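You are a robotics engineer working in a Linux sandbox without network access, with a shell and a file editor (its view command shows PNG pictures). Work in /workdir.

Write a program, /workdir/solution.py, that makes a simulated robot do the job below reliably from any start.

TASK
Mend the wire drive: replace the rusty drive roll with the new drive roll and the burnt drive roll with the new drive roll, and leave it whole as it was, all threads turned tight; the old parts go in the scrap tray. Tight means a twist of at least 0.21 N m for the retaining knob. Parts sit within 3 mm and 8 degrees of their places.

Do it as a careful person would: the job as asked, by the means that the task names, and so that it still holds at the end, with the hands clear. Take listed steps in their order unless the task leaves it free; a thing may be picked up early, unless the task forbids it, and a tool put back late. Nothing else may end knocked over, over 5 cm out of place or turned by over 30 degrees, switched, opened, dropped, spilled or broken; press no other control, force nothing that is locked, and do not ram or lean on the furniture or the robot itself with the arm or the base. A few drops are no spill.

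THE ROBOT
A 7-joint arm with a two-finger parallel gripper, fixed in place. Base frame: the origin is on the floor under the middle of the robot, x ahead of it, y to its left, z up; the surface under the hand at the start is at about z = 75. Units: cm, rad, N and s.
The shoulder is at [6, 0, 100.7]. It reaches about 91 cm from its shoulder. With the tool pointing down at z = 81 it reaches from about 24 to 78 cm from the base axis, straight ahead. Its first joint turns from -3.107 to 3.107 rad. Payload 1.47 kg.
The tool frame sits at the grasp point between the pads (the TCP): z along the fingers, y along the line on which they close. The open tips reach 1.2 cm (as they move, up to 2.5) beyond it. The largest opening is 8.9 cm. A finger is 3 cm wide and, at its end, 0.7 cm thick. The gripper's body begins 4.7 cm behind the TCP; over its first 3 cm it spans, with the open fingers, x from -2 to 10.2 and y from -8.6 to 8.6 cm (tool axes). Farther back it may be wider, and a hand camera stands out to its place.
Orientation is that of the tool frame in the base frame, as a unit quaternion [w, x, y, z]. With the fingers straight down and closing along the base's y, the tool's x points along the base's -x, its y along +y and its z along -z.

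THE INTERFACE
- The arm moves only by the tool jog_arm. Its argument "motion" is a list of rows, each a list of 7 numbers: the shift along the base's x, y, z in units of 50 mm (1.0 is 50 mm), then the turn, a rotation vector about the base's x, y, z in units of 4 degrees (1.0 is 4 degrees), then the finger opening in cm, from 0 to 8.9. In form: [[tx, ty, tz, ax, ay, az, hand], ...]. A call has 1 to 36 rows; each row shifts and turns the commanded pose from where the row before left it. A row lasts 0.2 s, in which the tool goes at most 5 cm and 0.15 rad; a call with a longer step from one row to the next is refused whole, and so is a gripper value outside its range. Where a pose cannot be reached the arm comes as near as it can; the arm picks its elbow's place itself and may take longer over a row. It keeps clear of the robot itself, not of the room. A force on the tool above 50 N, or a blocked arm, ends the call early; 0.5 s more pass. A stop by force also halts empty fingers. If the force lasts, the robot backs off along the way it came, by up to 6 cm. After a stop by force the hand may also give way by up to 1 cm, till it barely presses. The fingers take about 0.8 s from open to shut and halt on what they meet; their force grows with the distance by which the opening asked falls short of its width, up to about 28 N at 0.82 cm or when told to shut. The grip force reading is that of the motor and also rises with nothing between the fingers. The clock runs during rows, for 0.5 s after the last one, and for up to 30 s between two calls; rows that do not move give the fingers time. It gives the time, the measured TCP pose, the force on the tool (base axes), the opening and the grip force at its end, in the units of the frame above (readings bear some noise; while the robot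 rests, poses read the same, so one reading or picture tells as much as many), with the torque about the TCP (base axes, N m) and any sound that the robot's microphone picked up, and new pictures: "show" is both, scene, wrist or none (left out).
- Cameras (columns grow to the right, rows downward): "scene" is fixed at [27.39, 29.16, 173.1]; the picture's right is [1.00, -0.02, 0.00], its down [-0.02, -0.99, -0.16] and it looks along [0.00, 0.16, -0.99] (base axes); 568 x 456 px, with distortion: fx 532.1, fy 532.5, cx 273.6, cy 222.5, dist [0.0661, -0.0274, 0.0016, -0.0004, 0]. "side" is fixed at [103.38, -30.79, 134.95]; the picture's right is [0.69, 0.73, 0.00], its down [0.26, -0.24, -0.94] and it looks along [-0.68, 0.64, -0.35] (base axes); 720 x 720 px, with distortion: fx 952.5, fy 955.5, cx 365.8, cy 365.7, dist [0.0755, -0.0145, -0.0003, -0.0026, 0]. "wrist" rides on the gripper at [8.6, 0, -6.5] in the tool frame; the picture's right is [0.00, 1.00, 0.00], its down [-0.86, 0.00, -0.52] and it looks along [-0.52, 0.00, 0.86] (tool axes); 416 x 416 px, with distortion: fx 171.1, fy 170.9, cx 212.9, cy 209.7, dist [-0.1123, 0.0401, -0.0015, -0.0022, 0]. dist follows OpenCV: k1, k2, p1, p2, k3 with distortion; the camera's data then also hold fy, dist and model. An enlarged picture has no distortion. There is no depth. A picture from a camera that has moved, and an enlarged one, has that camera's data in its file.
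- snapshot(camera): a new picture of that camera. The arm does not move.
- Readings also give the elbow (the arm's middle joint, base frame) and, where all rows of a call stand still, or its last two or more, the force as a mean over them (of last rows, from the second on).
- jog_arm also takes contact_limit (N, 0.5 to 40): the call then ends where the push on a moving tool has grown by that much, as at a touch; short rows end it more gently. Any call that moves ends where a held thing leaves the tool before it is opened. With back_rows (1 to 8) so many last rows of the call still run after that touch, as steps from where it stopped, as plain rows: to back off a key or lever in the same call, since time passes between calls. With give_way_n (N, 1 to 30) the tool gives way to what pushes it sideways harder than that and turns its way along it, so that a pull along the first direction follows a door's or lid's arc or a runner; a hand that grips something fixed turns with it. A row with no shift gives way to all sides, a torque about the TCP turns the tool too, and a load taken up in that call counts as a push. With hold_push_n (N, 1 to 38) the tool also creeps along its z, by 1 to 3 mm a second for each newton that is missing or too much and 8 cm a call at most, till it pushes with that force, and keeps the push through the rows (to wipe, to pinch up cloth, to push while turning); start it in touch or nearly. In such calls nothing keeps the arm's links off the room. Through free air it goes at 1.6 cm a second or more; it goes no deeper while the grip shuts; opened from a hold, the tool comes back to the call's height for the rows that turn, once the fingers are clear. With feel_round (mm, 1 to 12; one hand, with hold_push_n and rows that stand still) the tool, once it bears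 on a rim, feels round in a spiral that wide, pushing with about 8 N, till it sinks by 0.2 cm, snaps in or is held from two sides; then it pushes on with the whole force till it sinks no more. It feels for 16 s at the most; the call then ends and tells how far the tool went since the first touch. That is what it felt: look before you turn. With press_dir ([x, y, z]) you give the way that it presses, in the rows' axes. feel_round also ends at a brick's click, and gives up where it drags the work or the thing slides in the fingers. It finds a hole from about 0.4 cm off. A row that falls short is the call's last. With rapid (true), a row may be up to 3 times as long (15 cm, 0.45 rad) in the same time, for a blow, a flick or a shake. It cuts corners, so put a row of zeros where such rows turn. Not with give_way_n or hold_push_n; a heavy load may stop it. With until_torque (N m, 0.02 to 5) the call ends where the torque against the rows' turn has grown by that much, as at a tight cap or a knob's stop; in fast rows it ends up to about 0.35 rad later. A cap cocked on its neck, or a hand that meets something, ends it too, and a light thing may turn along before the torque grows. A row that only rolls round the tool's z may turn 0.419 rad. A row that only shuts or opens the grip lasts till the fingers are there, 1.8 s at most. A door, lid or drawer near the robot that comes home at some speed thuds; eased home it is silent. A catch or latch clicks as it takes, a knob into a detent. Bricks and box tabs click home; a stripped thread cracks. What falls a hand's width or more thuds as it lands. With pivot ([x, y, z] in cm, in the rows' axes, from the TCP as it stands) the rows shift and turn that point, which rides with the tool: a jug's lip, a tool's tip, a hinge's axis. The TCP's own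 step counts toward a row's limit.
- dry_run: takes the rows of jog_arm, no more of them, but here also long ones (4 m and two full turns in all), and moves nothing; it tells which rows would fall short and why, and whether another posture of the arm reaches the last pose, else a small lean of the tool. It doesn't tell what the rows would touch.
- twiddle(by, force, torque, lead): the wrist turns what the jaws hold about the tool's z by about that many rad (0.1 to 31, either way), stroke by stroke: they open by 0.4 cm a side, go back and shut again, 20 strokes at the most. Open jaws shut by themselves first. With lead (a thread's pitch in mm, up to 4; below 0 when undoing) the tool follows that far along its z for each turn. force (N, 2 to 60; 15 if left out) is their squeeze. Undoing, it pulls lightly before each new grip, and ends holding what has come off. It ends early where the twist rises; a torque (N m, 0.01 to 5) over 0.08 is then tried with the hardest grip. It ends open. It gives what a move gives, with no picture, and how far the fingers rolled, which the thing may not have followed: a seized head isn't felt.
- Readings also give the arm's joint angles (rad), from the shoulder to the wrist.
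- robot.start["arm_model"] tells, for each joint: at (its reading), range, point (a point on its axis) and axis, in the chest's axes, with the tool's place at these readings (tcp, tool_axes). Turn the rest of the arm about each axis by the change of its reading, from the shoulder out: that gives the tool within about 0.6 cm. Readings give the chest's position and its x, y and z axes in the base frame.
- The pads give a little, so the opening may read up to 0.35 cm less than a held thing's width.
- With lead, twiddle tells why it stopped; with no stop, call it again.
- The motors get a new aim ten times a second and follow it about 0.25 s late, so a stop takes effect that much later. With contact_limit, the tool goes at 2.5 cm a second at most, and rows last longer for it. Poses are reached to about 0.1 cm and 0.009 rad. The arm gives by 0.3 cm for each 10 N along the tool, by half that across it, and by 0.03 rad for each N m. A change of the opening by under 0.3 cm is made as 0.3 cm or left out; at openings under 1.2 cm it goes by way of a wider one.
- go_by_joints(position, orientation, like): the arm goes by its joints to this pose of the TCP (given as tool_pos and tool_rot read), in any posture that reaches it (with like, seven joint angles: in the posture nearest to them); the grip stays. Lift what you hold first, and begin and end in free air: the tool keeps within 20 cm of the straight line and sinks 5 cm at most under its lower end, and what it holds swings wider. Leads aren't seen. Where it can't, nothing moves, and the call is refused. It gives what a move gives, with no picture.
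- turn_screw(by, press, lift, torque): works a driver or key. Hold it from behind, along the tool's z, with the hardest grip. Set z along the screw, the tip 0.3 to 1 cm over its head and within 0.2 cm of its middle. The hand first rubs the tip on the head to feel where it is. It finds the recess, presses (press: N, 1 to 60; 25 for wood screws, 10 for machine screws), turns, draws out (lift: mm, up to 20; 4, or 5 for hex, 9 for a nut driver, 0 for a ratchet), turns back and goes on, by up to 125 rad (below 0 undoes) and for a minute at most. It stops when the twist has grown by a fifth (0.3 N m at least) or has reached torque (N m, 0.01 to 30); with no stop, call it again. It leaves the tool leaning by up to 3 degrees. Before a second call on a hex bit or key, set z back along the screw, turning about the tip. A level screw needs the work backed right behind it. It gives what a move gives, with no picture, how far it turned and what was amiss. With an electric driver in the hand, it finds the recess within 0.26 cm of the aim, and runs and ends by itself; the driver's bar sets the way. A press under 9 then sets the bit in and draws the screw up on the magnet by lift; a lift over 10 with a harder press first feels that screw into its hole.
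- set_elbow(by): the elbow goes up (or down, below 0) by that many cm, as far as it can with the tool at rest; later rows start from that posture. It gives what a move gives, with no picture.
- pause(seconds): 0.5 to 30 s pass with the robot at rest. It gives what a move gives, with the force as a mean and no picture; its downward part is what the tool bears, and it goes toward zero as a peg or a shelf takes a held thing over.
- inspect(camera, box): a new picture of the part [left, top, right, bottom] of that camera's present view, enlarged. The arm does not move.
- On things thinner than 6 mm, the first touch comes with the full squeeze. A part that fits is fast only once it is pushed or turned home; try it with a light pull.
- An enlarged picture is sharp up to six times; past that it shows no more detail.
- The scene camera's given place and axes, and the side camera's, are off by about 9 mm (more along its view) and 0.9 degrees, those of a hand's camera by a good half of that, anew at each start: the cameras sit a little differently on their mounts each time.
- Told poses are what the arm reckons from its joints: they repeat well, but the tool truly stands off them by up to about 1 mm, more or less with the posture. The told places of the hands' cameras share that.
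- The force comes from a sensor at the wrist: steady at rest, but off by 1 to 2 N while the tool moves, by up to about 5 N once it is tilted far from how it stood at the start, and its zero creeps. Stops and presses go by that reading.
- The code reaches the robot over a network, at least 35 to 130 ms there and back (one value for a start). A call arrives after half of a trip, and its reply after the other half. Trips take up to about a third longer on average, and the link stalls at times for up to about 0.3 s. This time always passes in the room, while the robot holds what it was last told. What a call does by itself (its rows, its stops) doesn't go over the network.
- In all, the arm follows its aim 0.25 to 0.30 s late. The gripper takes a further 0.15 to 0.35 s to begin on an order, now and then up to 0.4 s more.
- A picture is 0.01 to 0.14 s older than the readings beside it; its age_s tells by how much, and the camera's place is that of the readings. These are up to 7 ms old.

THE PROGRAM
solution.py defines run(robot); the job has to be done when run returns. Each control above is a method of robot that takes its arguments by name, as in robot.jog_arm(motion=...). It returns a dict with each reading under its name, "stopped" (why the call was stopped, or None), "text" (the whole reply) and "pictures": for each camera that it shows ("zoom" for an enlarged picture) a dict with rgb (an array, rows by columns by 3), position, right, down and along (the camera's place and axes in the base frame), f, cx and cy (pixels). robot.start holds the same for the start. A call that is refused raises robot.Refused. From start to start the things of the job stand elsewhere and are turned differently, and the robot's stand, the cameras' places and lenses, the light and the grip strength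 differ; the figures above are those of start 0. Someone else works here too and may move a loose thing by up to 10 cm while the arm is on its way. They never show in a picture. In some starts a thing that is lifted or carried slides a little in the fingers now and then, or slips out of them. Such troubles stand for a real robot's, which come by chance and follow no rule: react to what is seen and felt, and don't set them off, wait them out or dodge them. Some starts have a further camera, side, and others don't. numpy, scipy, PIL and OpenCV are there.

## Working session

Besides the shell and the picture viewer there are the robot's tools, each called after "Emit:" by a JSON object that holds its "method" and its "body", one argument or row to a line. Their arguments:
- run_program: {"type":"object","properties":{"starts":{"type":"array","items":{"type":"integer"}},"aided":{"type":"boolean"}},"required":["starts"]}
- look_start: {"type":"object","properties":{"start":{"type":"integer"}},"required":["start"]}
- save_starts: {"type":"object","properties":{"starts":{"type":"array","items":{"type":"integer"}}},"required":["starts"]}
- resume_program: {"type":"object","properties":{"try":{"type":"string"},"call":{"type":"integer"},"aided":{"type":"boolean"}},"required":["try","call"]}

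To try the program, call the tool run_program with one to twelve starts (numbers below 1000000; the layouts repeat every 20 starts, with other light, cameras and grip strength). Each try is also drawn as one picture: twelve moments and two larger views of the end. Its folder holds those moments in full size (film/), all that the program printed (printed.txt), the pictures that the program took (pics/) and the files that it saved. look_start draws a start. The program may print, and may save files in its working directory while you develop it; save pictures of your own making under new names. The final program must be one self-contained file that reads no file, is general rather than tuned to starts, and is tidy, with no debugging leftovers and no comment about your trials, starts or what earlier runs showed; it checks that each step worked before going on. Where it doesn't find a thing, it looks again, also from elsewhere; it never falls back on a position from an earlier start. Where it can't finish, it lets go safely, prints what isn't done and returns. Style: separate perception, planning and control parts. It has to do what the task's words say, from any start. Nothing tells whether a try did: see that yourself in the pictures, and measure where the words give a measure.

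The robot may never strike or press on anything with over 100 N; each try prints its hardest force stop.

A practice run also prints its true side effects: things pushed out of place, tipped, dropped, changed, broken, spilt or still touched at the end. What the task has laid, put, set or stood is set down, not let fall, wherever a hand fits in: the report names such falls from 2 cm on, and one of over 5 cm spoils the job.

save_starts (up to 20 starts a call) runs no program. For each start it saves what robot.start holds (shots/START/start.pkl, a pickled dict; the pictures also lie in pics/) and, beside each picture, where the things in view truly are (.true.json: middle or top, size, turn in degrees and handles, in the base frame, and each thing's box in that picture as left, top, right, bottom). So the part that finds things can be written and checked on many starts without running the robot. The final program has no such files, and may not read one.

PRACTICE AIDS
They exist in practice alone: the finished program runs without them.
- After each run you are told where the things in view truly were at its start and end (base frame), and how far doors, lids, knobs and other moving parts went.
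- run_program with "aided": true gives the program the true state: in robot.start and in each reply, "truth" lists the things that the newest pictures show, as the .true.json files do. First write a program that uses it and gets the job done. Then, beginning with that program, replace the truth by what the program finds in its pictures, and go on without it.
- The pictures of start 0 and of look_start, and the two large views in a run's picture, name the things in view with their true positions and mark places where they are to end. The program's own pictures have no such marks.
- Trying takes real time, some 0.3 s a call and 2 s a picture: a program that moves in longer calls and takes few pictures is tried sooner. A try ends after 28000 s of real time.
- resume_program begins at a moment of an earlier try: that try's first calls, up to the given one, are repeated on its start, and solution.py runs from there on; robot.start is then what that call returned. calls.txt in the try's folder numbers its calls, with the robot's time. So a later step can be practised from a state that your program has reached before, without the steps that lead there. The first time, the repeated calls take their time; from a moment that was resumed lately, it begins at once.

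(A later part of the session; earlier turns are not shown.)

```bash
cd /workdir && ls && cat build.sh && wc -l src/* dev/* && cat src/a_geometry.py src/b_models.py
```

```text
build.sh
dev
pics
runs
shots
solution.py
src
start0
#!/bin/bash
cd /workdir
cat src/[a-z]*.py > solution.py
[ "$1" = final ] || cat dev/hook.py >> solution.py
python3 -c "import ast;ast.parse(open('/workdir/solution.py').read())" && wc -l solution.py
   185 src/a_geometry.py
   180 src/b_models.py
   171 src/c_fit.py
   298 src/d_find.py
   231 src/e_plan.py
   140 src/f_control.py
   499 src/g_job.py
    59 dev/base.py
     1 dev/cal0.pkl
    36 dev/cal0.py
    13 dev/cal1.py
    20 dev/e1.py
    23 dev/e2.py
    17 dev/e3.py
    30 dev/e4.py
    28 dev/e5.py
    35 dev/e6.py
    21 dev/e7.py
    12 dev/e8.py
    10 dev/e9.py
    62 dev/hook.py
    34 dev/lib.py
     2 dev/m0.npy
    55 dev/measure.py
    35 dev/measure2.py
     5 dev/t_arm.py
     6 dev/t_cloud.py
    14 dev/t_coarse.py
    38 dev/t_fit.py
    19 dev/t_knob.py
    17 dev/t_knob2.py
    17 dev/t_layouts.py
    16 dev/x_survey.py
  2329 total
"""Replace both rolls of a wire drive and screw the retaining knobs tight again.

Lengths are in cm and angles in rad. The parts of the file are: geometry, the models of the
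things and of the hand, perception, planning, control, and the job that strings them together.
"""
import cv2
import numpy as np
from scipy import ndimage
from scipy.spatial import cKDTree
from scipy.spatial.transform import Rotation

# ----------------------------------------------------------------------------------------------
# Geometry
# ----------------------------------------------------------------------------------------------

UP = np.array([0.0, 0.0, 1.0])
DEG = np.pi / 180


def wrap(angle, period=2 * np.pi):
    return (angle + period / 2) % period - period / 2


def unit(vector):
    return vector / (np.linalg.norm(vector, axis=-1, keepdims=True) + 1e-12)


def turn(rotvec):
    return Rotation.from_rotvec(rotvec).as_matrix()


def rotvec_of(matrix):
    return Rotation.from_matrix(matrix).as_rotvec()


def swing(source, target):
    """The shortest rotation that takes one direction to another."""
    axis = np.cross(source, target)
    return turn(unit(axis) * np.arctan2(np.linalg.norm(axis), np.dot(source, target)))


class Pose:
    """A rigid transform: axes R (as columns) and origin p."""

    def __init__(self, p=(0, 0, 0), R=None):
        self.p = np.array(p, float)
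        self.R = np.eye(3) if R is None else np.array(R, float)

    @staticmethod
    def level(p, yaw=0.0):
        return Pose(p, turn(UP * yaw))

    @staticmethod
    def hanging(p, yaw):
        """A tool pose with the fingers straight down and the camera towards yaw."""
        return Pose(p, turn(UP * yaw) @ np.diag([1.0, -1.0, -1.0]))

    def __matmul__(self, other):
        return Pose(self(other.p), self.R @ other.R)

    def __call__(self, points):
        return np.asarray(points, float) @ self.R.T + self.p

    def inverse(self):
        return Pose(-self.R.T @ self.p, self.R.T)

    def shifted(self, shift):
        return Pose(self.p + shift, self.R)

    def nudged(self, step):
        """Moved by a shift and a rotation vector, both in its own axes."""
        return self @ Pose(step[:3], turn(step[3:]))

    @property
    def axis(self):
        return self.R[:, 2]

    @property
    def tilt(self):
        """The angle between the z axis and the plumb line."""
        return np.arccos(min(1.0, abs(self.axis[2])))

    @property
    def yaw(self):
        """The heading of the x axis once the z axis has been swung plumb."""
        x = swing(self.axis, UP * (1 if self.axis[2] >= 0 else -1)) @ self.R[:, 0]
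        return np.arctan2(x[1], x[0])


class Outline:
    """Points along a thing's edges, with their tangents.

    The thing lies to the left of the tangent, seen from above; shade is 1 where it is lighter
    than what is beside it, -1 where it is darker and 0 where either may be.
    """

    def __init__(self, points, tangents, shade=0):
        self.points = np.asarray(points, float)
        self.tangents = unit(np.asarray(tangents, float))
        self.shade = np.zeros(len(self.points)) + shade

    def __add__(self, other):
        return Outline(np.vstack([self.points, other.points]),
                       np.vstack([self.tangents, other.tangents]),
                       np.concatenate([self.shade, other.shade]))

    def __len__(self):
        return len(self.points)

    def only(self, keep):
        return Outline(self.points[keep], self.tangents[keep], self.shade[keep])


def circle(centre, radius, count, shade=0):
    a = np.arange(count) * 2 * np.pi / count
    rim = np.c_[np.cos(a), np.sin(a), 0 * a]
    return Outline(np.asarray(centre) + radius * rim, np.cross(UP, rim), shade)


def polygon(corners, spacing, shade=0, margin=0.0):
    corners = np.asarray(corners, float)
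    points, tangents = [], []
    for a, b in zip(corners, np.roll(corners, -1, 0)):
        length = np.linalg.norm(b - a)
        count = max(1, round((length - 2 * margin) / spacing))
        along = margin + (np.arange(count) + 0.5) / count * (length - 2 * margin)
        points += [a + (b - a) * s / length for s in along]
        tangents += [b - a] * count
    return Outline(points, tangents, shade)


def rectangle(x, y, z):
    return [(x[0], y[0], z), (x[1], y[0], z), (x[1], y[1], z), (x[0], y[1], z)]


class Box:
    """A solid between limits in x, y and z."""

    def __init__(self, x, y, z):
        limits = np.sort(np.array([x, y, z], float))
        self.centre, self.half = limits.mean(1), np.diff(limits)[:, 0] / 2
        self.top = limits[2, 1]

    def cover(self, spacing):
        """Points over the top face."""
        x, y = [np.linspace(c - h, c + h, int(2 * h / spacing) + 2)
                for c, h in zip(self.centre[:2], self.half)]
        return np.array([(a, b, self.top) for a in x for b in y])

    def distance(self, points):
        over = np.abs(points - self.centre) - self.half
        return np.linalg.norm(np.maximum(over, 0), axis=-1) + np.minimum(over.max(-1), 0)


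class Cylinder:
    """A solid whose axis runs along z."""

    def __init__(self, centre, radius, z):
        self.centre, self.radius, self.z = np.array(centre[:2], float), radius, z
        self.top = z[1]

    def cover(self, spacing):
        """Points over the top face."""
        return np.vstack([circle((*self.centre, self.top), r, int(7 * r / spacing) + 1).points
                          for r in np.arange(self.radius, 0, -spacing)])

    def distance(self, points):
        out = np.linalg.norm(points[..., :2] - self.centre, axis=-1) - self.radius
        over = np.maximum(self.z[0] - points[..., 2], points[..., 2] - self.z[1])
        return (np.hypot(np.maximum(out, 0), np.maximum(over, 0))
                + np.minimum(np.maximum(out, over), 0))


def distance_to(solids, points):
    return np.min([solid.distance(points) for solid in solids], axis=0)


def hidden_by(solids, points, eye, margin=0.0):
    """Which points cannot be seen from the eye for these solids."""
    steps = np.r_[0.2:4:0.25, 4:20:0.6]
    ray = eye - points
    steps = np.minimum(steps, np.linalg.norm(ray, axis=1)[:, None] - 2.5)
    samples = points[:, None] + unit(ray)[:, None] * steps[..., None]
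    return (distance_to(solids, samples) < np.minimum(margin, steps * 0.2 - 0.06)).any(1)


# ----------------------------------------------------------------------------------------------
# Models: the hand, the wire drive, its loose parts and the tray
# ----------------------------------------------------------------------------------------------

SURFACE_Z = 75.0
FULL_OPENING = 8.9
MOUNT_SPREAD = np.r_[[0.6] * 3, [0.6 * DEG] * 3]


def tip_reach(opening):
    """How far the fingertips stand beyond the TCP."""
    return np.interp(opening, [0, 3, 4, 5, 6, FULL_OPENING], [2.55, 2.5, 2.43, 2.3, 2.12, 1.25])


def gripper_solids(opening, back=-30.0):
    """The gripper in the tool frame, each piece drawn out backwards as it sweeps on its way in."""
    tip, half = tip_reach(opening), opening / 2
    solids = [Box((-2.1, 2.1), (-5.2, 5.2), (back, -4.7)),
              Box((-3.4, 3.4), (-5.2, 5.2), (back, -10.0)),
              Box((-5.4, 0.0), (-1.8, 1.8), (back, -8.0))]
    for s in (-1, 1):
        solids += [Box((-1.5, 1.5), (s * half, s * (half + 0.7)), (back, tip)),
                   Box((-1.0, 1.0), (s * half, s * (half + 1.5)), (back, tip - 1.1)),
                   Box((-1.3, 1.3), (s * half, s * (half + 3.2)), (back, tip - 4.2)),
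                   Box((-0.8, 0.8), (s * half, s * min(8.6, half + 5.2)), (back, tip - 5.6))]
    return solids


def hand_solids(opening):
    return gripper_solids(opening) + [Box((6.8, 10.3), (-1.8, 1.8), (-30, -4.7)),
                                      Box((2.0, 8.0), (-0.8, 0.8), (-30, -7.5))]


class Kind:
    """A turned part. Its frame has its origin in the bottom face and z along its axis.

    It is held with the fingertips tip_height over that face and its axis grip_shift towards the
    camera. It counts as seen when the share sure of its outline lies on a picture's edges.
    """

    def __init__(self, name, drums, rough_rims, fine_rims, tip_height, grip_shift, sure, bore=None):
        self.name, self.tip_height, self.grip_shift, self.sure = name, tip_height, grip_shift, sure
        self.solids = [Cylinder((0, 0), radius, z) for radius, z in drums]
        self.radius = max(radius for radius, _ in drums)
        self.height = max(z[1] for _, z in drums)
        self.width = 2 * self.radius
        self.rough_rims, self.fine_rims = rough_rims, fine_rims
        self.bore = None
        if bore:
            a = (np.arange(6) + 0.5) * np.pi / 3
            corners = np.c_[np.cos(a), np.sin(a), 0 * a] * bore / np.cos(np.pi / 6)
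            self.bore = polygon(corners + UP * self.height, 0.1, margin=0.1)

    def outline(self, rims, eye):
        outline = self.bore
        for radius, z, count in rims:
            rim = circle((0, 0, z), radius, count)
            outline = rim if outline is None else outline + rim
        return outline.only(~hidden_by(self.solids, outline.points, eye))

    def rough(self, eye):
        return self.outline(self.rough_rims, eye)

    def fine(self, eye):
        return self.outline(self.fine_rims, eye)

    def face(self, eye):
        return self.outline(self.fine_rims[:1], eye)

    def cover(self, pose):
        return pose(np.vstack([solid.cover(0.4) for solid in self.solids]))

    def middle(self, pose):
        return pose([0, 0, self.height / 2])

    def top(self, pose):
        return pose([0, 0, self.height])


ROLL = Kind("drive roll", drums=[(2.0, (0, 1.4))], bore=0.98,
            tip_height=0.3, grip_shift=0.4, sure=0.6,
            rough_rims=[(1.97, 1.38, 60)],
            fine_rims=[(1.945, 1.4, 72), (2.0, 1.345, 36)])
KNOB = Kind("retaining knob", drums=[(1.5, (1.4, 2.8)), (0.9, (0.4, 1.4)), (1.35, (0, 0.4))],
            tip_height=0.7, grip_shift=0.0, sure=0.45,
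            rough_rims=[(1.46, 2.78, 60), (1.47, 1.4, 30), (1.35, 0.0, 30)],
            fine_rims=[(1.44, 2.8, 60), (1.485, 2.755, 60), (1.475, 1.4, 60), (1.31, 0.4, 30),
                       (1.35, 0.02, 60)])

# The drive's frame lies midway between the two shafts at the height of the gears' top faces,
# with x along the wire and y towards the pressure rollers.
SHAFT_X = 4.2
DECK_Z = -0.8
FOOT_Z = -5.8
STUD_TOP = 2.7
THREAD_START = 2.15
THREAD_PITCH_MM = 1.25
THREAD_TURN = 40.0
TIGHT_TWIST = 0.21
HEX_STEP = np.pi / 3
DECK_CORNER = np.array([8.0, -3.4])
FREE_BEHIND = 17.0
TRAY_SIZE = np.array([8.8, 16.0])
TRAY_WALL = 0.6
TRAY_FLOOR, TRAY_RIM = 0.4, 2.5


def gear(centre, teeth, root, tip):
    corners = (np.arange(teeth)[:, None] - 0.38 + [-0.395, -0.145, 0.145, 0.395]).ravel()
    a, r = corners * 2 * np.pi / teeth, np.tile([root, tip, tip, root], teeth)
    outline = polygon(np.c_[r * np.cos(a), r * np.sin(a), 0 * a] + centre, 1.0, shade=1)
    return outline.only(np.arange(len(outline)) % 2 == 0)


def drive_solids():
    solids = [Box((-10, 10), (-5.3, 7.7), (FOOT_Z, DECK_Z)),
              Box((2.3, 6.7), (7.7, 13.7), (FOOT_Z, -1.1)),
              Box((-8.5, 8.5), (3.0, 6.2), (DECK_Z, -0.2)),
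              Cylinder((0, -1.2), 1.75, (DECK_Z, 0))]
    for x in (-8.6, 0, 8.6):
        solids += [Box((x - 0.8, x + 0.8), (1.75, 2.9), (DECK_Z, 1.2)),
                   Box((x - 1.3, x + 1.3), (1.7, 2.3), (0.4, 1.0))]
    for s in (-1, 1):
        solids += [Cylinder((s * SHAFT_X, 0), 2.7, (DECK_Z, 0)),
                   Cylinder((s * SHAFT_X, 3.63), 1.5, (0, 1.4)),
                   Cylinder((s * 8.0, 5.45), 0.97, (1.6, 3.9))]
    return solids


def shaft_solids(x):
    """A shaft with its roll and knob on."""
    return [Cylinder((x, 0), ROLL.radius, (0, ROLL.height)),
            Cylinder((x, 0), KNOB.radius + 0.07, (ROLL.height, ROLL.height + KNOB.height))]


class DriveShape:
    """The edges of the drive that are there whatever is on its shafts."""

    def __init__(self):
        plain = polygon(rectangle((-9.94, 9.94), (-5.24, 7.65), -1.0), 1.0, -1, margin=0.8)
        self.teeth = gear((0, -1.2, 0), 21, 1.55, 1.75)
        for s in (-1, 1):
            plate = rectangle(sorted([s * 0.83, s * 8.46]), (3.04, 6.17), -0.2)
            plain += (polygon(plate, 0.4, 1, margin=0.3)
                      + circle((s * SHAFT_X, 3.63, 1.5), 0.5, 20, -1)
                      + circle((s * SHAFT_X, 3.63, 1.4), 1.46, 20, 1)
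                      + circle((s * 8.0, 5.45, 3.9), 0.88, 12))
            self.teeth += gear((s * SHAFT_X, 0, 0), 33, 2.5, 2.7)
        self.plain = plain
        self.blockers = [solid for solid in drive_solids() if solid.top > 0.5]
        self.blockers += shaft_solids(-SHAFT_X) + shaft_solids(SHAFT_X)

    def visible(self, outline, eye):
        return outline.only(~hidden_by(self.blockers, outline.points + 0.1 * UP, eye, 0.1))

    def rough(self, eye):
        return self.visible(self.plain, eye)

    def fine(self, eye):
        return self.visible(self.plain + self.teeth, eye)

    def gears(self, eye):
        return self.visible(self.teeth, eye)

    @staticmethod
    def picture(x, y):
        """Roughly how light the drive and what is round it look from above."""
        side = np.abs(x)
        light = np.where((side < 10) & (y > -5.3) & (y < 7.7), 0.25, 0.6)
        light[(side > 0.8) & (side < 8.5) & (y > 3) & (y < 6.2)] = 0.85
        for (cx, cy), radius, value in [((0, -1.2), 1.7, 0.6), ((SHAFT_X, 0), 2.6, 0.6),
                                        ((SHAFT_X, 0), 2.0, 0.25), ((SHAFT_X, 3.6), 1.5, 0.8),
                                        ((SHAFT_X, 3.6), 0.5, 0.3), ((8.0, 5.45), 0.9, 0.4)]:
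            light[np.hypot(side - cx, y - cy) < radius] = value
        return light


DRIVE = DriveShape()
```

```bash
cd /workdir && cat src/c_fit.py src/d_find.py
```

```text
# ----------------------------------------------------------------------------------------------
# Perception: pictures and the fitting of outlines to them
# ----------------------------------------------------------------------------------------------

def told_pose(picture):
    axes = np.c_[picture["right"], picture["down"], picture["along"]]
    return Pose(picture["position"], Rotation.from_matrix(axes).as_matrix())


class Lens:
    def __init__(self, picture):
        self.f = np.array([picture["f"], picture.get("fy", picture["f"])], float)
        self.centre = np.array([picture["cx"], picture["cy"]], float)
        self.dist = picture.get("dist")
        self.size = np.array(picture["rgb"].shape[1::-1])

    def project(self, local):
        """The pixels of points given in the camera's axes."""
        xy = np.clip(local[..., :2] / np.maximum(local[..., 2:], 0.5), -2.5, 2.5)
        if self.dist is not None:
            k1, k2, p1, p2, k3 = self.dist
            x, y = xy[..., 0], xy[..., 1]
            r2 = x * x + y * y
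            gain = 1 + r2 * (k1 + r2 * (k2 + r2 * k3))
            xy = np.stack([x * gain + 2 * p1 * x * y + p2 * (r2 + 2 * x * x),
                           y * gain + p1 * (r2 + 2 * y * y) + 2 * p2 * x * y], -1)
        return xy * self.f + self.centre

    def shows(self, pixels, border=2):
        return ((pixels >= border) & (pixels <= self.size - 1 - border)).all(-1)


class View:
    """A picture with its camera; hand holds the tool's pose and the solids that ride on it."""

    def __init__(self, picture, mount=None, hand=None):
        self.rgb = picture["rgb"].astype(np.float32)
        self.lens = Lens(picture)
        self.told = told_pose(picture)
        self.camera = self.told @ (mount or Pose())
        self.hand = hand
        self.smooth = cv2.GaussianBlur(np.sqrt(self.rgb + 20) * 20, (0, 0), 0.8)

    def project(self, points):
        return self.lens.project(self.camera.inverse()(points))

    def sample(self, pixels, image=None):
        pixels = pixels.astype(np.float32)
        return cv2.remap(self.smooth if image is None else image, pixels[..., 0], pixels[..., 1],
                         cv2.INTER_LINEAR, borderMode=cv2.BORDER_REPLICATE)

    def sees(self, points):
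        seen = self.lens.shows(self.project(points))
        if self.hand:
            tool, solids = self.hand
            back = tool.inverse()
            seen &= ~hidden_by(solids, back(points), back(self.camera.p), 0.15)
        return seen


class Edges:
    """An outline as one view shows it, and the picture's edges that go with it."""

    def __init__(self, view, shape, pose):
        outline = shape(pose.inverse()(view.camera.p))
        outline = outline.only(view.sees(pose(outline.points)))
        local = (view.camera.inverse() @ pose)(outline.points)
        self.view, self.points, self.shade = view, outline.points, outline.shade
        self.pixels = view.lens.project(local)
        along = unit(view.project(pose(outline.points + 0.02 * outline.tangents)) - self.pixels)
        self.along, self.normals = along, along[:, ::-1] * [1, -1]
        self.scale = view.lens.f[0] / np.maximum(local[:, 2], 1)
        self.targets = self.strength = None

    def contrast(self, change):
        """How well changes of colour across the edges suit the outline."""
        size = np.linalg.norm(change, axis=-1) / np.sqrt(3)
        shade = self.shade.reshape((-1,) + (1,) * (size.ndim - 1))
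        return np.where(shade * change.mean(-1) < 0, 0, size)

    def match(self, reach):
        """Find the edge within reach of each point, along its normal."""
        width = np.maximum(reach * self.scale, 1.5)[:, None]
        steps = np.arange(-np.ceil(width.max()) - 1.5, np.ceil(width.max()) + 1.6, 0.5)
        line = self.pixels[:, None] + self.normals[:, None] * steps[:, None]
        colour = sum(self.view.sample(line + s * self.along[:, None]) for s in (-1, 0, 1)) / 3
        slope, steps = self.contrast(colour[:, 2:] - colour[:, :-2]), steps[1:-1]
        before, here, after = slope[:, :-2], slope[:, 1:-1], slope[:, 2:]
        steps = steps[1:-1]
        peak = (here >= before) & (here > after) & (np.abs(steps) <= width)
        best = np.argmax(peak * np.sqrt(here) * np.exp(-(steps / width) ** 2), axis=1)
        at = np.arange(len(best)), best
        between = (before[at] - after[at]) / np.minimum(
            2 * (before[at] - 2 * here[at] + after[at]), -1e-6)
        offset = steps[best] + 0.5 * np.clip(between, -0.5, 0.5)
        self.targets = self.pixels + self.normals * offset[:, None]
        self.strength = here[at] * peak[at]
        return self

    def best_shift(self, reach):
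        """The sideways shift of the whole outline, in the base frame, that fits the best."""
        scale = np.median(self.scale)
        step = max(1.0, 0.05 * scale)
        grid = np.arange(-np.ceil(reach * scale / step), np.ceil(reach * scale / step) + 1) * step
        shifts = np.stack(np.meshgrid(grid, grid), -1).reshape(-1, 2)
        at = self.pixels[:, None] + shifts * (self.scale / scale)[:, None, None]
        across = self.normals[:, None] * 1.5 * step
        change = self.view.sample(at + across) - self.view.sample(at - across)
        best = shifts[np.argmax(np.sqrt(np.minimum(self.contrast(change), 60)).sum(0))]
        return self.view.camera.R[:, :2] @ best / scale

    def errors(self, pose):
        """The distances from the matched edges in cm, and their derivatives."""
        relative = self.view.camera.inverse() @ pose
        local = relative(self.points)
        error = ((self.view.lens.project(local) - self.targets) * self.normals).sum(1) / self.scale
        push = np.c_[self.normals, -(self.normals * local[:, :2]).sum(1) / local[:, 2]]
        own = push @ relative.R
        return error, np.c_[own, np.cross(self.points, own), -push, -np.cross(local, push)]


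EDGE_NOISE = 0.04
FAINT_EDGE = 2.5


def adjust(matches, pose, prior, spread, tolerance, mount=None):
    """Move a pose, and the camera's mount if one is given, onto matched edges."""
    free = 6 if mount is None else 12
    stiffness = 1 / np.r_[spread, MOUNT_SPREAD][:free] ** 2
    for _ in range(4):
        offset = prior.inverse() @ pose
        drift = np.r_[offset.p, rotvec_of(offset.R)]
        if mount is not None:
            drift = np.r_[drift, mount.p, rotvec_of(mount.R)]
            for edges in matches:
                edges.view.camera = edges.view.told @ mount
        normal, pull = np.diag(stiffness), -stiffness * drift
        for edges in matches:
            error, slopes = edges.errors(pose)
            weight = (edges.strength ** 2 / (edges.strength ** 2 + 4 * FAINT_EDGE ** 2)
                      / (1 + (error / np.maximum(tolerance, 0.3 / edges.scale)) ** 2)
                      / EDGE_NOISE ** 2)
            normal += slopes[:, :free].T * weight @ slopes[:, :free]
            pull -= slopes[:, :free].T @ (weight * error)
        step = np.linalg.solve(normal, pull)
        pose = pose.nudged(step[:6])
        if mount is not None:
            mount = mount.nudged(step[6:])
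    return pose, mount


def match_all(views, shape, pose, reach):
    found = [Edges(view, shape, pose) for view in views]
    return [edges.match(reach) for edges in found if len(edges.points) >= 8]


def support(views, shape, pose, within=0.04):
    """The share of an outline's points that lie on an edge in the pictures."""
    hits = [(np.abs(edges.errors(pose)[0]) < np.maximum(within, 0.6 / edges.scale))
            & (edges.strength > FAINT_EDGE) for edges in match_all(views, shape, pose, 3 * within)]
    return float(np.concatenate(hits).mean()) if hits else 0.0


def fit(views, shape, pose, spread, reaches, prior=None):
    """The pose near a guess at which an outline lies on the edges of the pictures."""
    prior = prior or pose
    for reach in reaches:
        pose, _ = adjust(match_all(views, shape, pose, reach), pose, prior, spread, reach / 4)
    return pose


# ----------------------------------------------------------------------------------------------
# Perception: finding the things
# ----------------------------------------------------------------------------------------------

class Plan:
    """A view laid out on a level plane: square, rows along y, with the scale in px per cm."""

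    def __init__(self, view, centre, half, scale):
        self.centre, self.scale = np.array(centre, float), scale
        self.half = int(half * scale)
        span = np.arange(-self.half, self.half + 1) / scale
        self.points = self.centre + np.stack([*np.meshgrid(span, span), np.zeros((len(span),) * 2)],
                                             -1)
        pixels = view.project(self.points)
        density = view.lens.f[0] / max(5.0, view.camera.p[2] - centre[2]) / scale
        image = cv2.GaussianBlur(view.rgb, (0, 0), max(0.5, 0.4 * density))
        self.rgb = view.sample(pixels, image)
        ahead = view.camera.inverse()(self.points)[..., 2] > 3
        coarse = self.points[::4, ::4]
        seen = view.sees(coarse.reshape(-1, 3)).reshape(coarse.shape[:2])
        seen = np.repeat(np.repeat(seen, 4, 0), 4, 1)[:len(span), :len(span)]
        self.seen = seen & ahead & view.lens.shows(pixels)

    def point(self, column, row):
        return self.centre + np.array([column - self.half, row - self.half, 0]) / self.scale

    def best_match(self, values, picture, x_range, y_range, yaws):
        """Where a picture, given as a function of x and y, is most like the values."""
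        x, y = np.meshgrid(np.arange(*x_range, 1 / self.scale), np.arange(*y_range, 1 / self.scale))
        template = cv2.GaussianBlur(picture(x, y).astype(np.float32), (0, 0), 0.7)
        values = np.where(self.seen, values, values[self.seen].mean()).astype(np.float32)
        best, pose = -1.0, None
        for yaw in yaws:
            to_plan = cv2.getRotationMatrix2D((self.half, self.half), -yaw / DEG, 1.0)
            turned = cv2.warpAffine(values, to_plan, values.shape, borderValue=float(values.mean()),
                                    flags=cv2.INTER_LINEAR | cv2.WARP_INVERSE_MAP)
            scores = cv2.matchTemplate(turned, template, cv2.TM_CCOEFF_NORMED)
            _, score, _, corner = cv2.minMaxLoc(scores)
            if score > best:
                origin = np.array(corner) - np.array([x_range[0], y_range[0]]) * self.scale
                best, pose = score, Pose.level(self.point(*to_plan @ [*origin, 1]), yaw)
        return best, pose


def ground_of(view, z):
    """The middle and half the width of what a view shows of a level plane."""
    camera = view.camera
    height = camera.p[2] - z
    ahead = camera.axis[:2] / max(0.7, -camera.axis[2])
    half = min(55.0, 1.1 * height * view.lens.size.max() / 2 / view.lens.f[0])
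    return np.r_[camera.p[:2] + height * ahead, z], max(half, 22.0)


def spot_drive(view):
    """The score and rough pose of what looks most like the drive."""
    plan = Plan(view, *ground_of(view, SURFACE_Z - FOOT_Z), scale=2.5)
    return plan.best_match(plan.rgb.mean(-1), DRIVE.picture, (-11.6, 11.7), (-6.8, 9.3),
                           np.arange(0, 360, 4) * DEG)


LYING = np.r_[2.0, 2.0, 0.03, 0.1 * DEG, 0.1 * DEG, 10 * DEG]
UNKNOWN = np.r_[2.0, 2.0, 1.0, 2 * DEG, 2 * DEG, 10 * DEG]


def fit_drive(view, guess, spread=LYING, reach=0.0):
    """The drive's pose in one view, and the share of the gears' teeth that bear it out."""
    pose = guess
    if reach:
        edges = Edges(view, DRIVE.rough, guess)
        if len(edges.points) < 30:
            return guess, 0.0
        shift = edges.best_shift(reach)
        ray = unit(guess.p - view.camera.p)
        pose = guess.shifted(shift - ray * shift[2] / ray[2])
        pose = fit([view], DRIVE.rough, pose, spread, (0.6, 0.45, 0.3), guess)
    pose = fit([view], DRIVE.rough, pose, spread, (0.25, 0.15), guess)
    pose = fit([view], DRIVE.fine, pose, spread, (0.1, 0.06), guess)
    return pose, support([view], DRIVE.gears, pose)


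def calibrate(sightings, mount, drive):
    """The hand camera's true place on its mount and the drive's pose, from views of the drive.

    Each sighting is a view and the drive's pose in its camera's axes.
    """
    prior = Pose.level([*drive.p[:2], SURFACE_Z - FOOT_Z], drive.yaw)
    spread = np.r_[3.0, 3.0, 1.0, 0.5 * DEG, 0.5 * DEG, 10 * DEG]
    matches = [Edges(view, DRIVE.fine, view.camera @ seen).match(0.06) for view, seen in sightings]
    for tolerance in (1.0, 0.2, 0.05, 0.03):
        drive, mount = adjust(matches, drive, prior, spread, tolerance, mount)
    for view, _ in sightings:
        view.camera = view.told @ mount
    return mount, drive


def colour_on(views, pose, radius, z, blockers=()):
    """The median colour on a circle about a pose's z axis."""
    points, colours = circle((0, 0, z), radius, 48).points, []
    for view in views:
        seen = view.sees(pose(points))
        if blockers:
            seen &= ~hidden_by(blockers, points, pose.inverse()(view.camera.p), 0.1)
        colours += list(view.sample(view.project(pose(points))[None], view.rgb)[0][seen])
    return np.median(colours, axis=0) if colours else np.ones(3)


def roll_state(colour):
    """Rust is brown, burnt steel blue and a new roll grey."""
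    red, _, blue = colour / colour.mean()
    return "rusty" if red - blue > 0.3 else "burnt" if blue - red > 0.25 else "new"


def spot_rounds(view, kind, centre, half, count=6):
    """Scores and places of what looks most like a part's top face, on the centre's level."""
    plan = Plan(view, centre, half, scale=8)
    image = np.sqrt(plan.rgb + 20) * 20
    gx, gy = (cv2.Sobel(image, cv2.CV_32F, *order) / 8 for order in ((1, 0), (0, 1)))
    rings = [kind.radius] + ([1.05] if kind.bore else [])
    evidence = [[] for _ in rings]
    roughness = 0

    def at(values, radius, a):
        shift = np.array([[1, 0, -radius * plan.scale * np.cos(a)],
                          [0, 1, -radius * plan.scale * np.sin(a)]])
        return cv2.warpAffine(values, shift, values.shape)

    for a in np.arange(24) * np.pi / 12:
        out = np.linalg.norm(gx * np.cos(a) + gy * np.sin(a), axis=-1)
        round_about = np.linalg.norm(gy * np.cos(a) - gx * np.sin(a), axis=-1)
        edge = np.sqrt(np.clip((out - round_about) / 15, 0, 1)).astype(np.float32) * plan.seen
        for found, radius in zip(evidence, rings):
            found.append(np.max([at(edge, radius * s, a) for s in (0.86, 0.93, 1, 1.07)], axis=0))
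        busy = np.clip(np.hypot(out, round_about) / 25, 0, 1).astype(np.float32)
        roughness = roughness + at(busy, 0.74 * kind.radius if kind.bore else 0.7, a) / 24
    score = np.prod([np.mean(found, axis=0) for found in evidence], axis=0) ** (1 / len(rings))
    score = cv2.GaussianBlur(score * (1 - roughness), (0, 0), 1.0)
    rows, columns = np.nonzero((score == ndimage.maximum_filter(score, 17)) & (score > 0.25))
    order = np.argsort(-score[rows, columns])[:count]
    return [(float(score[r, c]), plan.point(c, r)) for r, c in zip(rows[order], columns[order])]


RESTING = np.r_[1.0, 1.0, 1.0, 20 * DEG, 20 * DEG, 30 * DEG]


def fit_part(views, kind, guess, spread, reaches=(0.3, 0.2, 0.1), prior=None):
    """A part's pose near a guess, and the share of its face's edges that bear it out."""
    prior = prior or guess
    pose = fit(views, kind.rough, guess, spread, reaches, prior)
    pose = fit(views, kind.fine, pose, spread, (0.06, 0.04, 0.04), prior)
    return pose, support(views, kind.face, pose, 0.03)


def fit_roll_at(view, top):
    """A roll whose top face is near a point, however it leans and is turned."""
    results = []
    leans = [np.zeros(3)] + [20 * DEG * d for d in circle((0, 0, 0), 1, 6).points]
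    for lean in leans:
        for yaw in np.arange(3) * HEX_STEP / 3:
            axes = turn(lean) @ turn(UP * yaw)
            guess = Pose(top - ROLL.height * axes[:, 2], axes)
            results.append(fit_part([view], ROLL, guess, RESTING, (0.5, 0.35, 0.2, 0.1)))
            if results[-1][1] > 0.9:
                return results[-1]
    return max(results, key=lambda result: result[1])


def levelled(pose):
    """A pose that is level within what a picture can tell, made quite level."""
    return Pose.level(pose.p, pose.yaw) if pose.tilt < 4 * DEG else pose


IN_HAND = np.r_[0.5, 0.05, 0.5, 2 * DEG, 15 * DEG, 10 * DEG]


def fit_held(view, kind, held):
    """A held part's pose in the tool frame, which may have slid from the one expected."""
    tool, results = view.hand[0], []
    for pitch in np.array([0, 12, -12, 25, -25, 40, -40]) * DEG:
        axes = turn([0, pitch, 0]) @ held.R
        guess = tool @ Pose(kind.middle(held) - axes[:, 2] * kind.height / 2, axes)
        for start in (guess, guess.shifted(Edges(view, kind.rough, guess).best_shift(1.2))):
            pose, _ = fit_part([view], kind, start, IN_HAND, prior=guess)
            results.append((tool.inverse() @ pose, support([view], kind.fine, pose, 0.025)))
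        if max(share for _, share in results) > 0.75:
            break
    return max(results, key=lambda result: result[1])


def spot_tray(view, floor_z):
    """The score and pose of what looks most like the red tray; its long side is along y."""
    plan = Plan(view, *ground_of(view, floor_z + TRAY_RIM), scale=4)
    red, green, blue = np.moveaxis(plan.rgb, -1, 0)
    redness = np.clip(((red - np.maximum(green, blue)) / (red + 10) - 0.25) / 0.25, 0, 1)

    def picture(x, y):
        return 1.0 * ((np.abs(x) < TRAY_SIZE[0] / 2) & (np.abs(y) < TRAY_SIZE[1] / 2))

    ranges = [(-half - 1.5, half + 1.6) for half in TRAY_SIZE / 2]
    redness += np.random.default_rng(0).normal(0, 0.02, redness.shape)
    score, pose = plan.best_match(redness, picture, *ranges, np.arange(0, 180, 2) * DEG)
    return score, pose.shifted(-TRAY_RIM * UP)


class Sweep:
    """A view without distortion, made ready to be compared with others plane by plane."""

    BLIND = 500.0

    def __init__(self, view):
        (fx, fy), (cx, cy) = view.lens.f, view.lens.centre
        self.eye, self.size = view.camera.p, tuple(int(n) for n in view.lens.size)
        self.rays = view.camera.R @ np.linalg.inv([[fx, 0, cx], [0, fy, cy], [0, 0, 1]])
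        self.detail = (view.smooth - cv2.GaussianBlur(view.smooth, (0, 0), 4)) / view.smooth.mean()
        self.detail *= 200
        columns, rows = np.meshgrid(*(np.arange(4, n, 8) for n in self.size))
        far = self.eye + 25 * unit(self.directions(columns.ravel(), rows.ravel()))
        blind = ndimage.binary_dilation(~view.sees(far).reshape(rows.shape), iterations=2)
        self.blind = cv2.resize(blind.astype(np.uint8), self.size) > 0

    def directions(self, columns, rows):
        return np.c_[columns, rows, np.ones(len(rows))] @ self.rays.T

    def mismatch(self, other, z):
        """How unlike each pixel is to the other view, if what it shows lies at height z."""
        onto = np.outer(self.eye - other.eye, self.rays[2]) / (z - self.eye[2]) + self.rays
        image = np.where(other.blind[..., None], np.float32(self.BLIND), other.detail)
        warped = cv2.warpPerspective(image, np.linalg.inv(other.rays) @ onto, self.size,
                                     flags=cv2.INTER_LINEAR | cv2.WARP_INVERSE_MAP,
                                     borderValue=(self.BLIND,) * 3)
        return cv2.blur(np.abs(warped - self.detail).sum(-1), (7, 7))


def raised_points(views, floor_z, highest):
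    """Points on the edges of whatever stands on the floor.

    The first view is the middle one; the others follow in pairs, taken from opposite sides of it.
    """
    first, *others = (Sweep(view) for view in views)
    height = first.eye[2]
    levels = height - 1 / np.linspace(1 / (height - floor_z + 2.5), 1 / (height - highest), 56)
    costs = np.array([sum(np.minimum(first.mismatch(a, z), first.mismatch(b, z))
                          for a, b in zip(others[::2], others[1::2])) / 2 for z in levels])
    best, least = costs.argmin(0), costs.min(0)
    energy = cv2.blur(np.abs(first.detail).sum(-1), (7, 7))
    slope = np.hypot(*np.gradient(first.detail, axis=(0, 1))).sum(-1)
    on_edge = (slope > 3) & (slope > 0.8 * ndimage.maximum_filter(slope, 5)) & ~first.blind
    sure = (least < 0.65 * energy) & (least < 0.7 * costs[levels < floor_z + 0.3].min(0))
    rows, columns = np.nonzero(on_edge & sure & (best < len(levels) - 1)
                               & (levels[best] > floor_z + 0.6))
    directions = first.directions(columns, rows)
    drops = (levels[best[rows, columns]] - height) / directions[:, 2]
    points = first.eye + directions * drops[:, None]
    points = points[cKDTree(points).query_ball_point(points, 0.6, return_length=True) >= 6]
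    return points[np.unique(np.round(points / 0.2), axis=0, return_index=True)[1]]


def filled_out(points, floor_z):
    """The points, and more round the tall ones: glass shows little but its foot and highlights."""
    tall = points[points[:, 2] > floor_z + 6.5]
    if len(tall) == 0:
        return points
    gaps, nearest = cKDTree(tall[:, :2]).query(points[:, :2])
    under = np.c_[points[:, :2], tall[nearest, 2] + 1.0][gaps < 2.2]
    return np.vstack([points] + [under + shift for shift in circle((0, 0, 0), 0.4, 6).points])


class Eyes:
    """The cameras. The mount is where the hand's camera truly sits, against where it is told."""

    def __init__(self, robot, arm):
        self.robot, self.arm, self.mount = robot, arm, Pose()
        picture = self.snapshot("wrist")
        self.lens, self.on_tool = Lens(picture), arm.pose.inverse() @ told_pose(picture)

    def snapshot(self, camera):
        return self.robot.snapshot(camera=camera)["pictures"][camera]

    def overview(self):
        return View(self.snapshot("scene"))

    def hand_view(self, picture, past_load=True):
        solids, load = gripper_solids(self.arm.width), self.arm.load
        if load and past_load:
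            solids.append(Cylinder(load.held.p, load.kind.radius + 0.3, (-5, load.held.p[2] + 0.3)))
        return View(picture, self.mount, (self.arm.pose, solids))

    def wide(self):
        return self.hand_view(self.snapshot("wrist"))

    def close_up(self, point, half, past_load=True):
        """An enlarged view that reaches about half to each side of a point."""
        local = (self.arm.pose @ self.on_tool @ self.mount).inverse()(point)
        rim = self.lens.project(local + circle((0, 0, 0), half, 8).points)
        size = int(np.clip(np.ptp(rim, axis=0).max(), 30, self.lens.size.min()))
        corner = np.clip((rim.min(0) + rim.max(0) - size) / 2, 0, self.lens.size - size).astype(int)
        reply = self.robot.inspect(camera="wrist", box=[int(v) for v in (*corner, *corner + size)])
        return self.hand_view(reply["pictures"]["zoom"], past_load)
```

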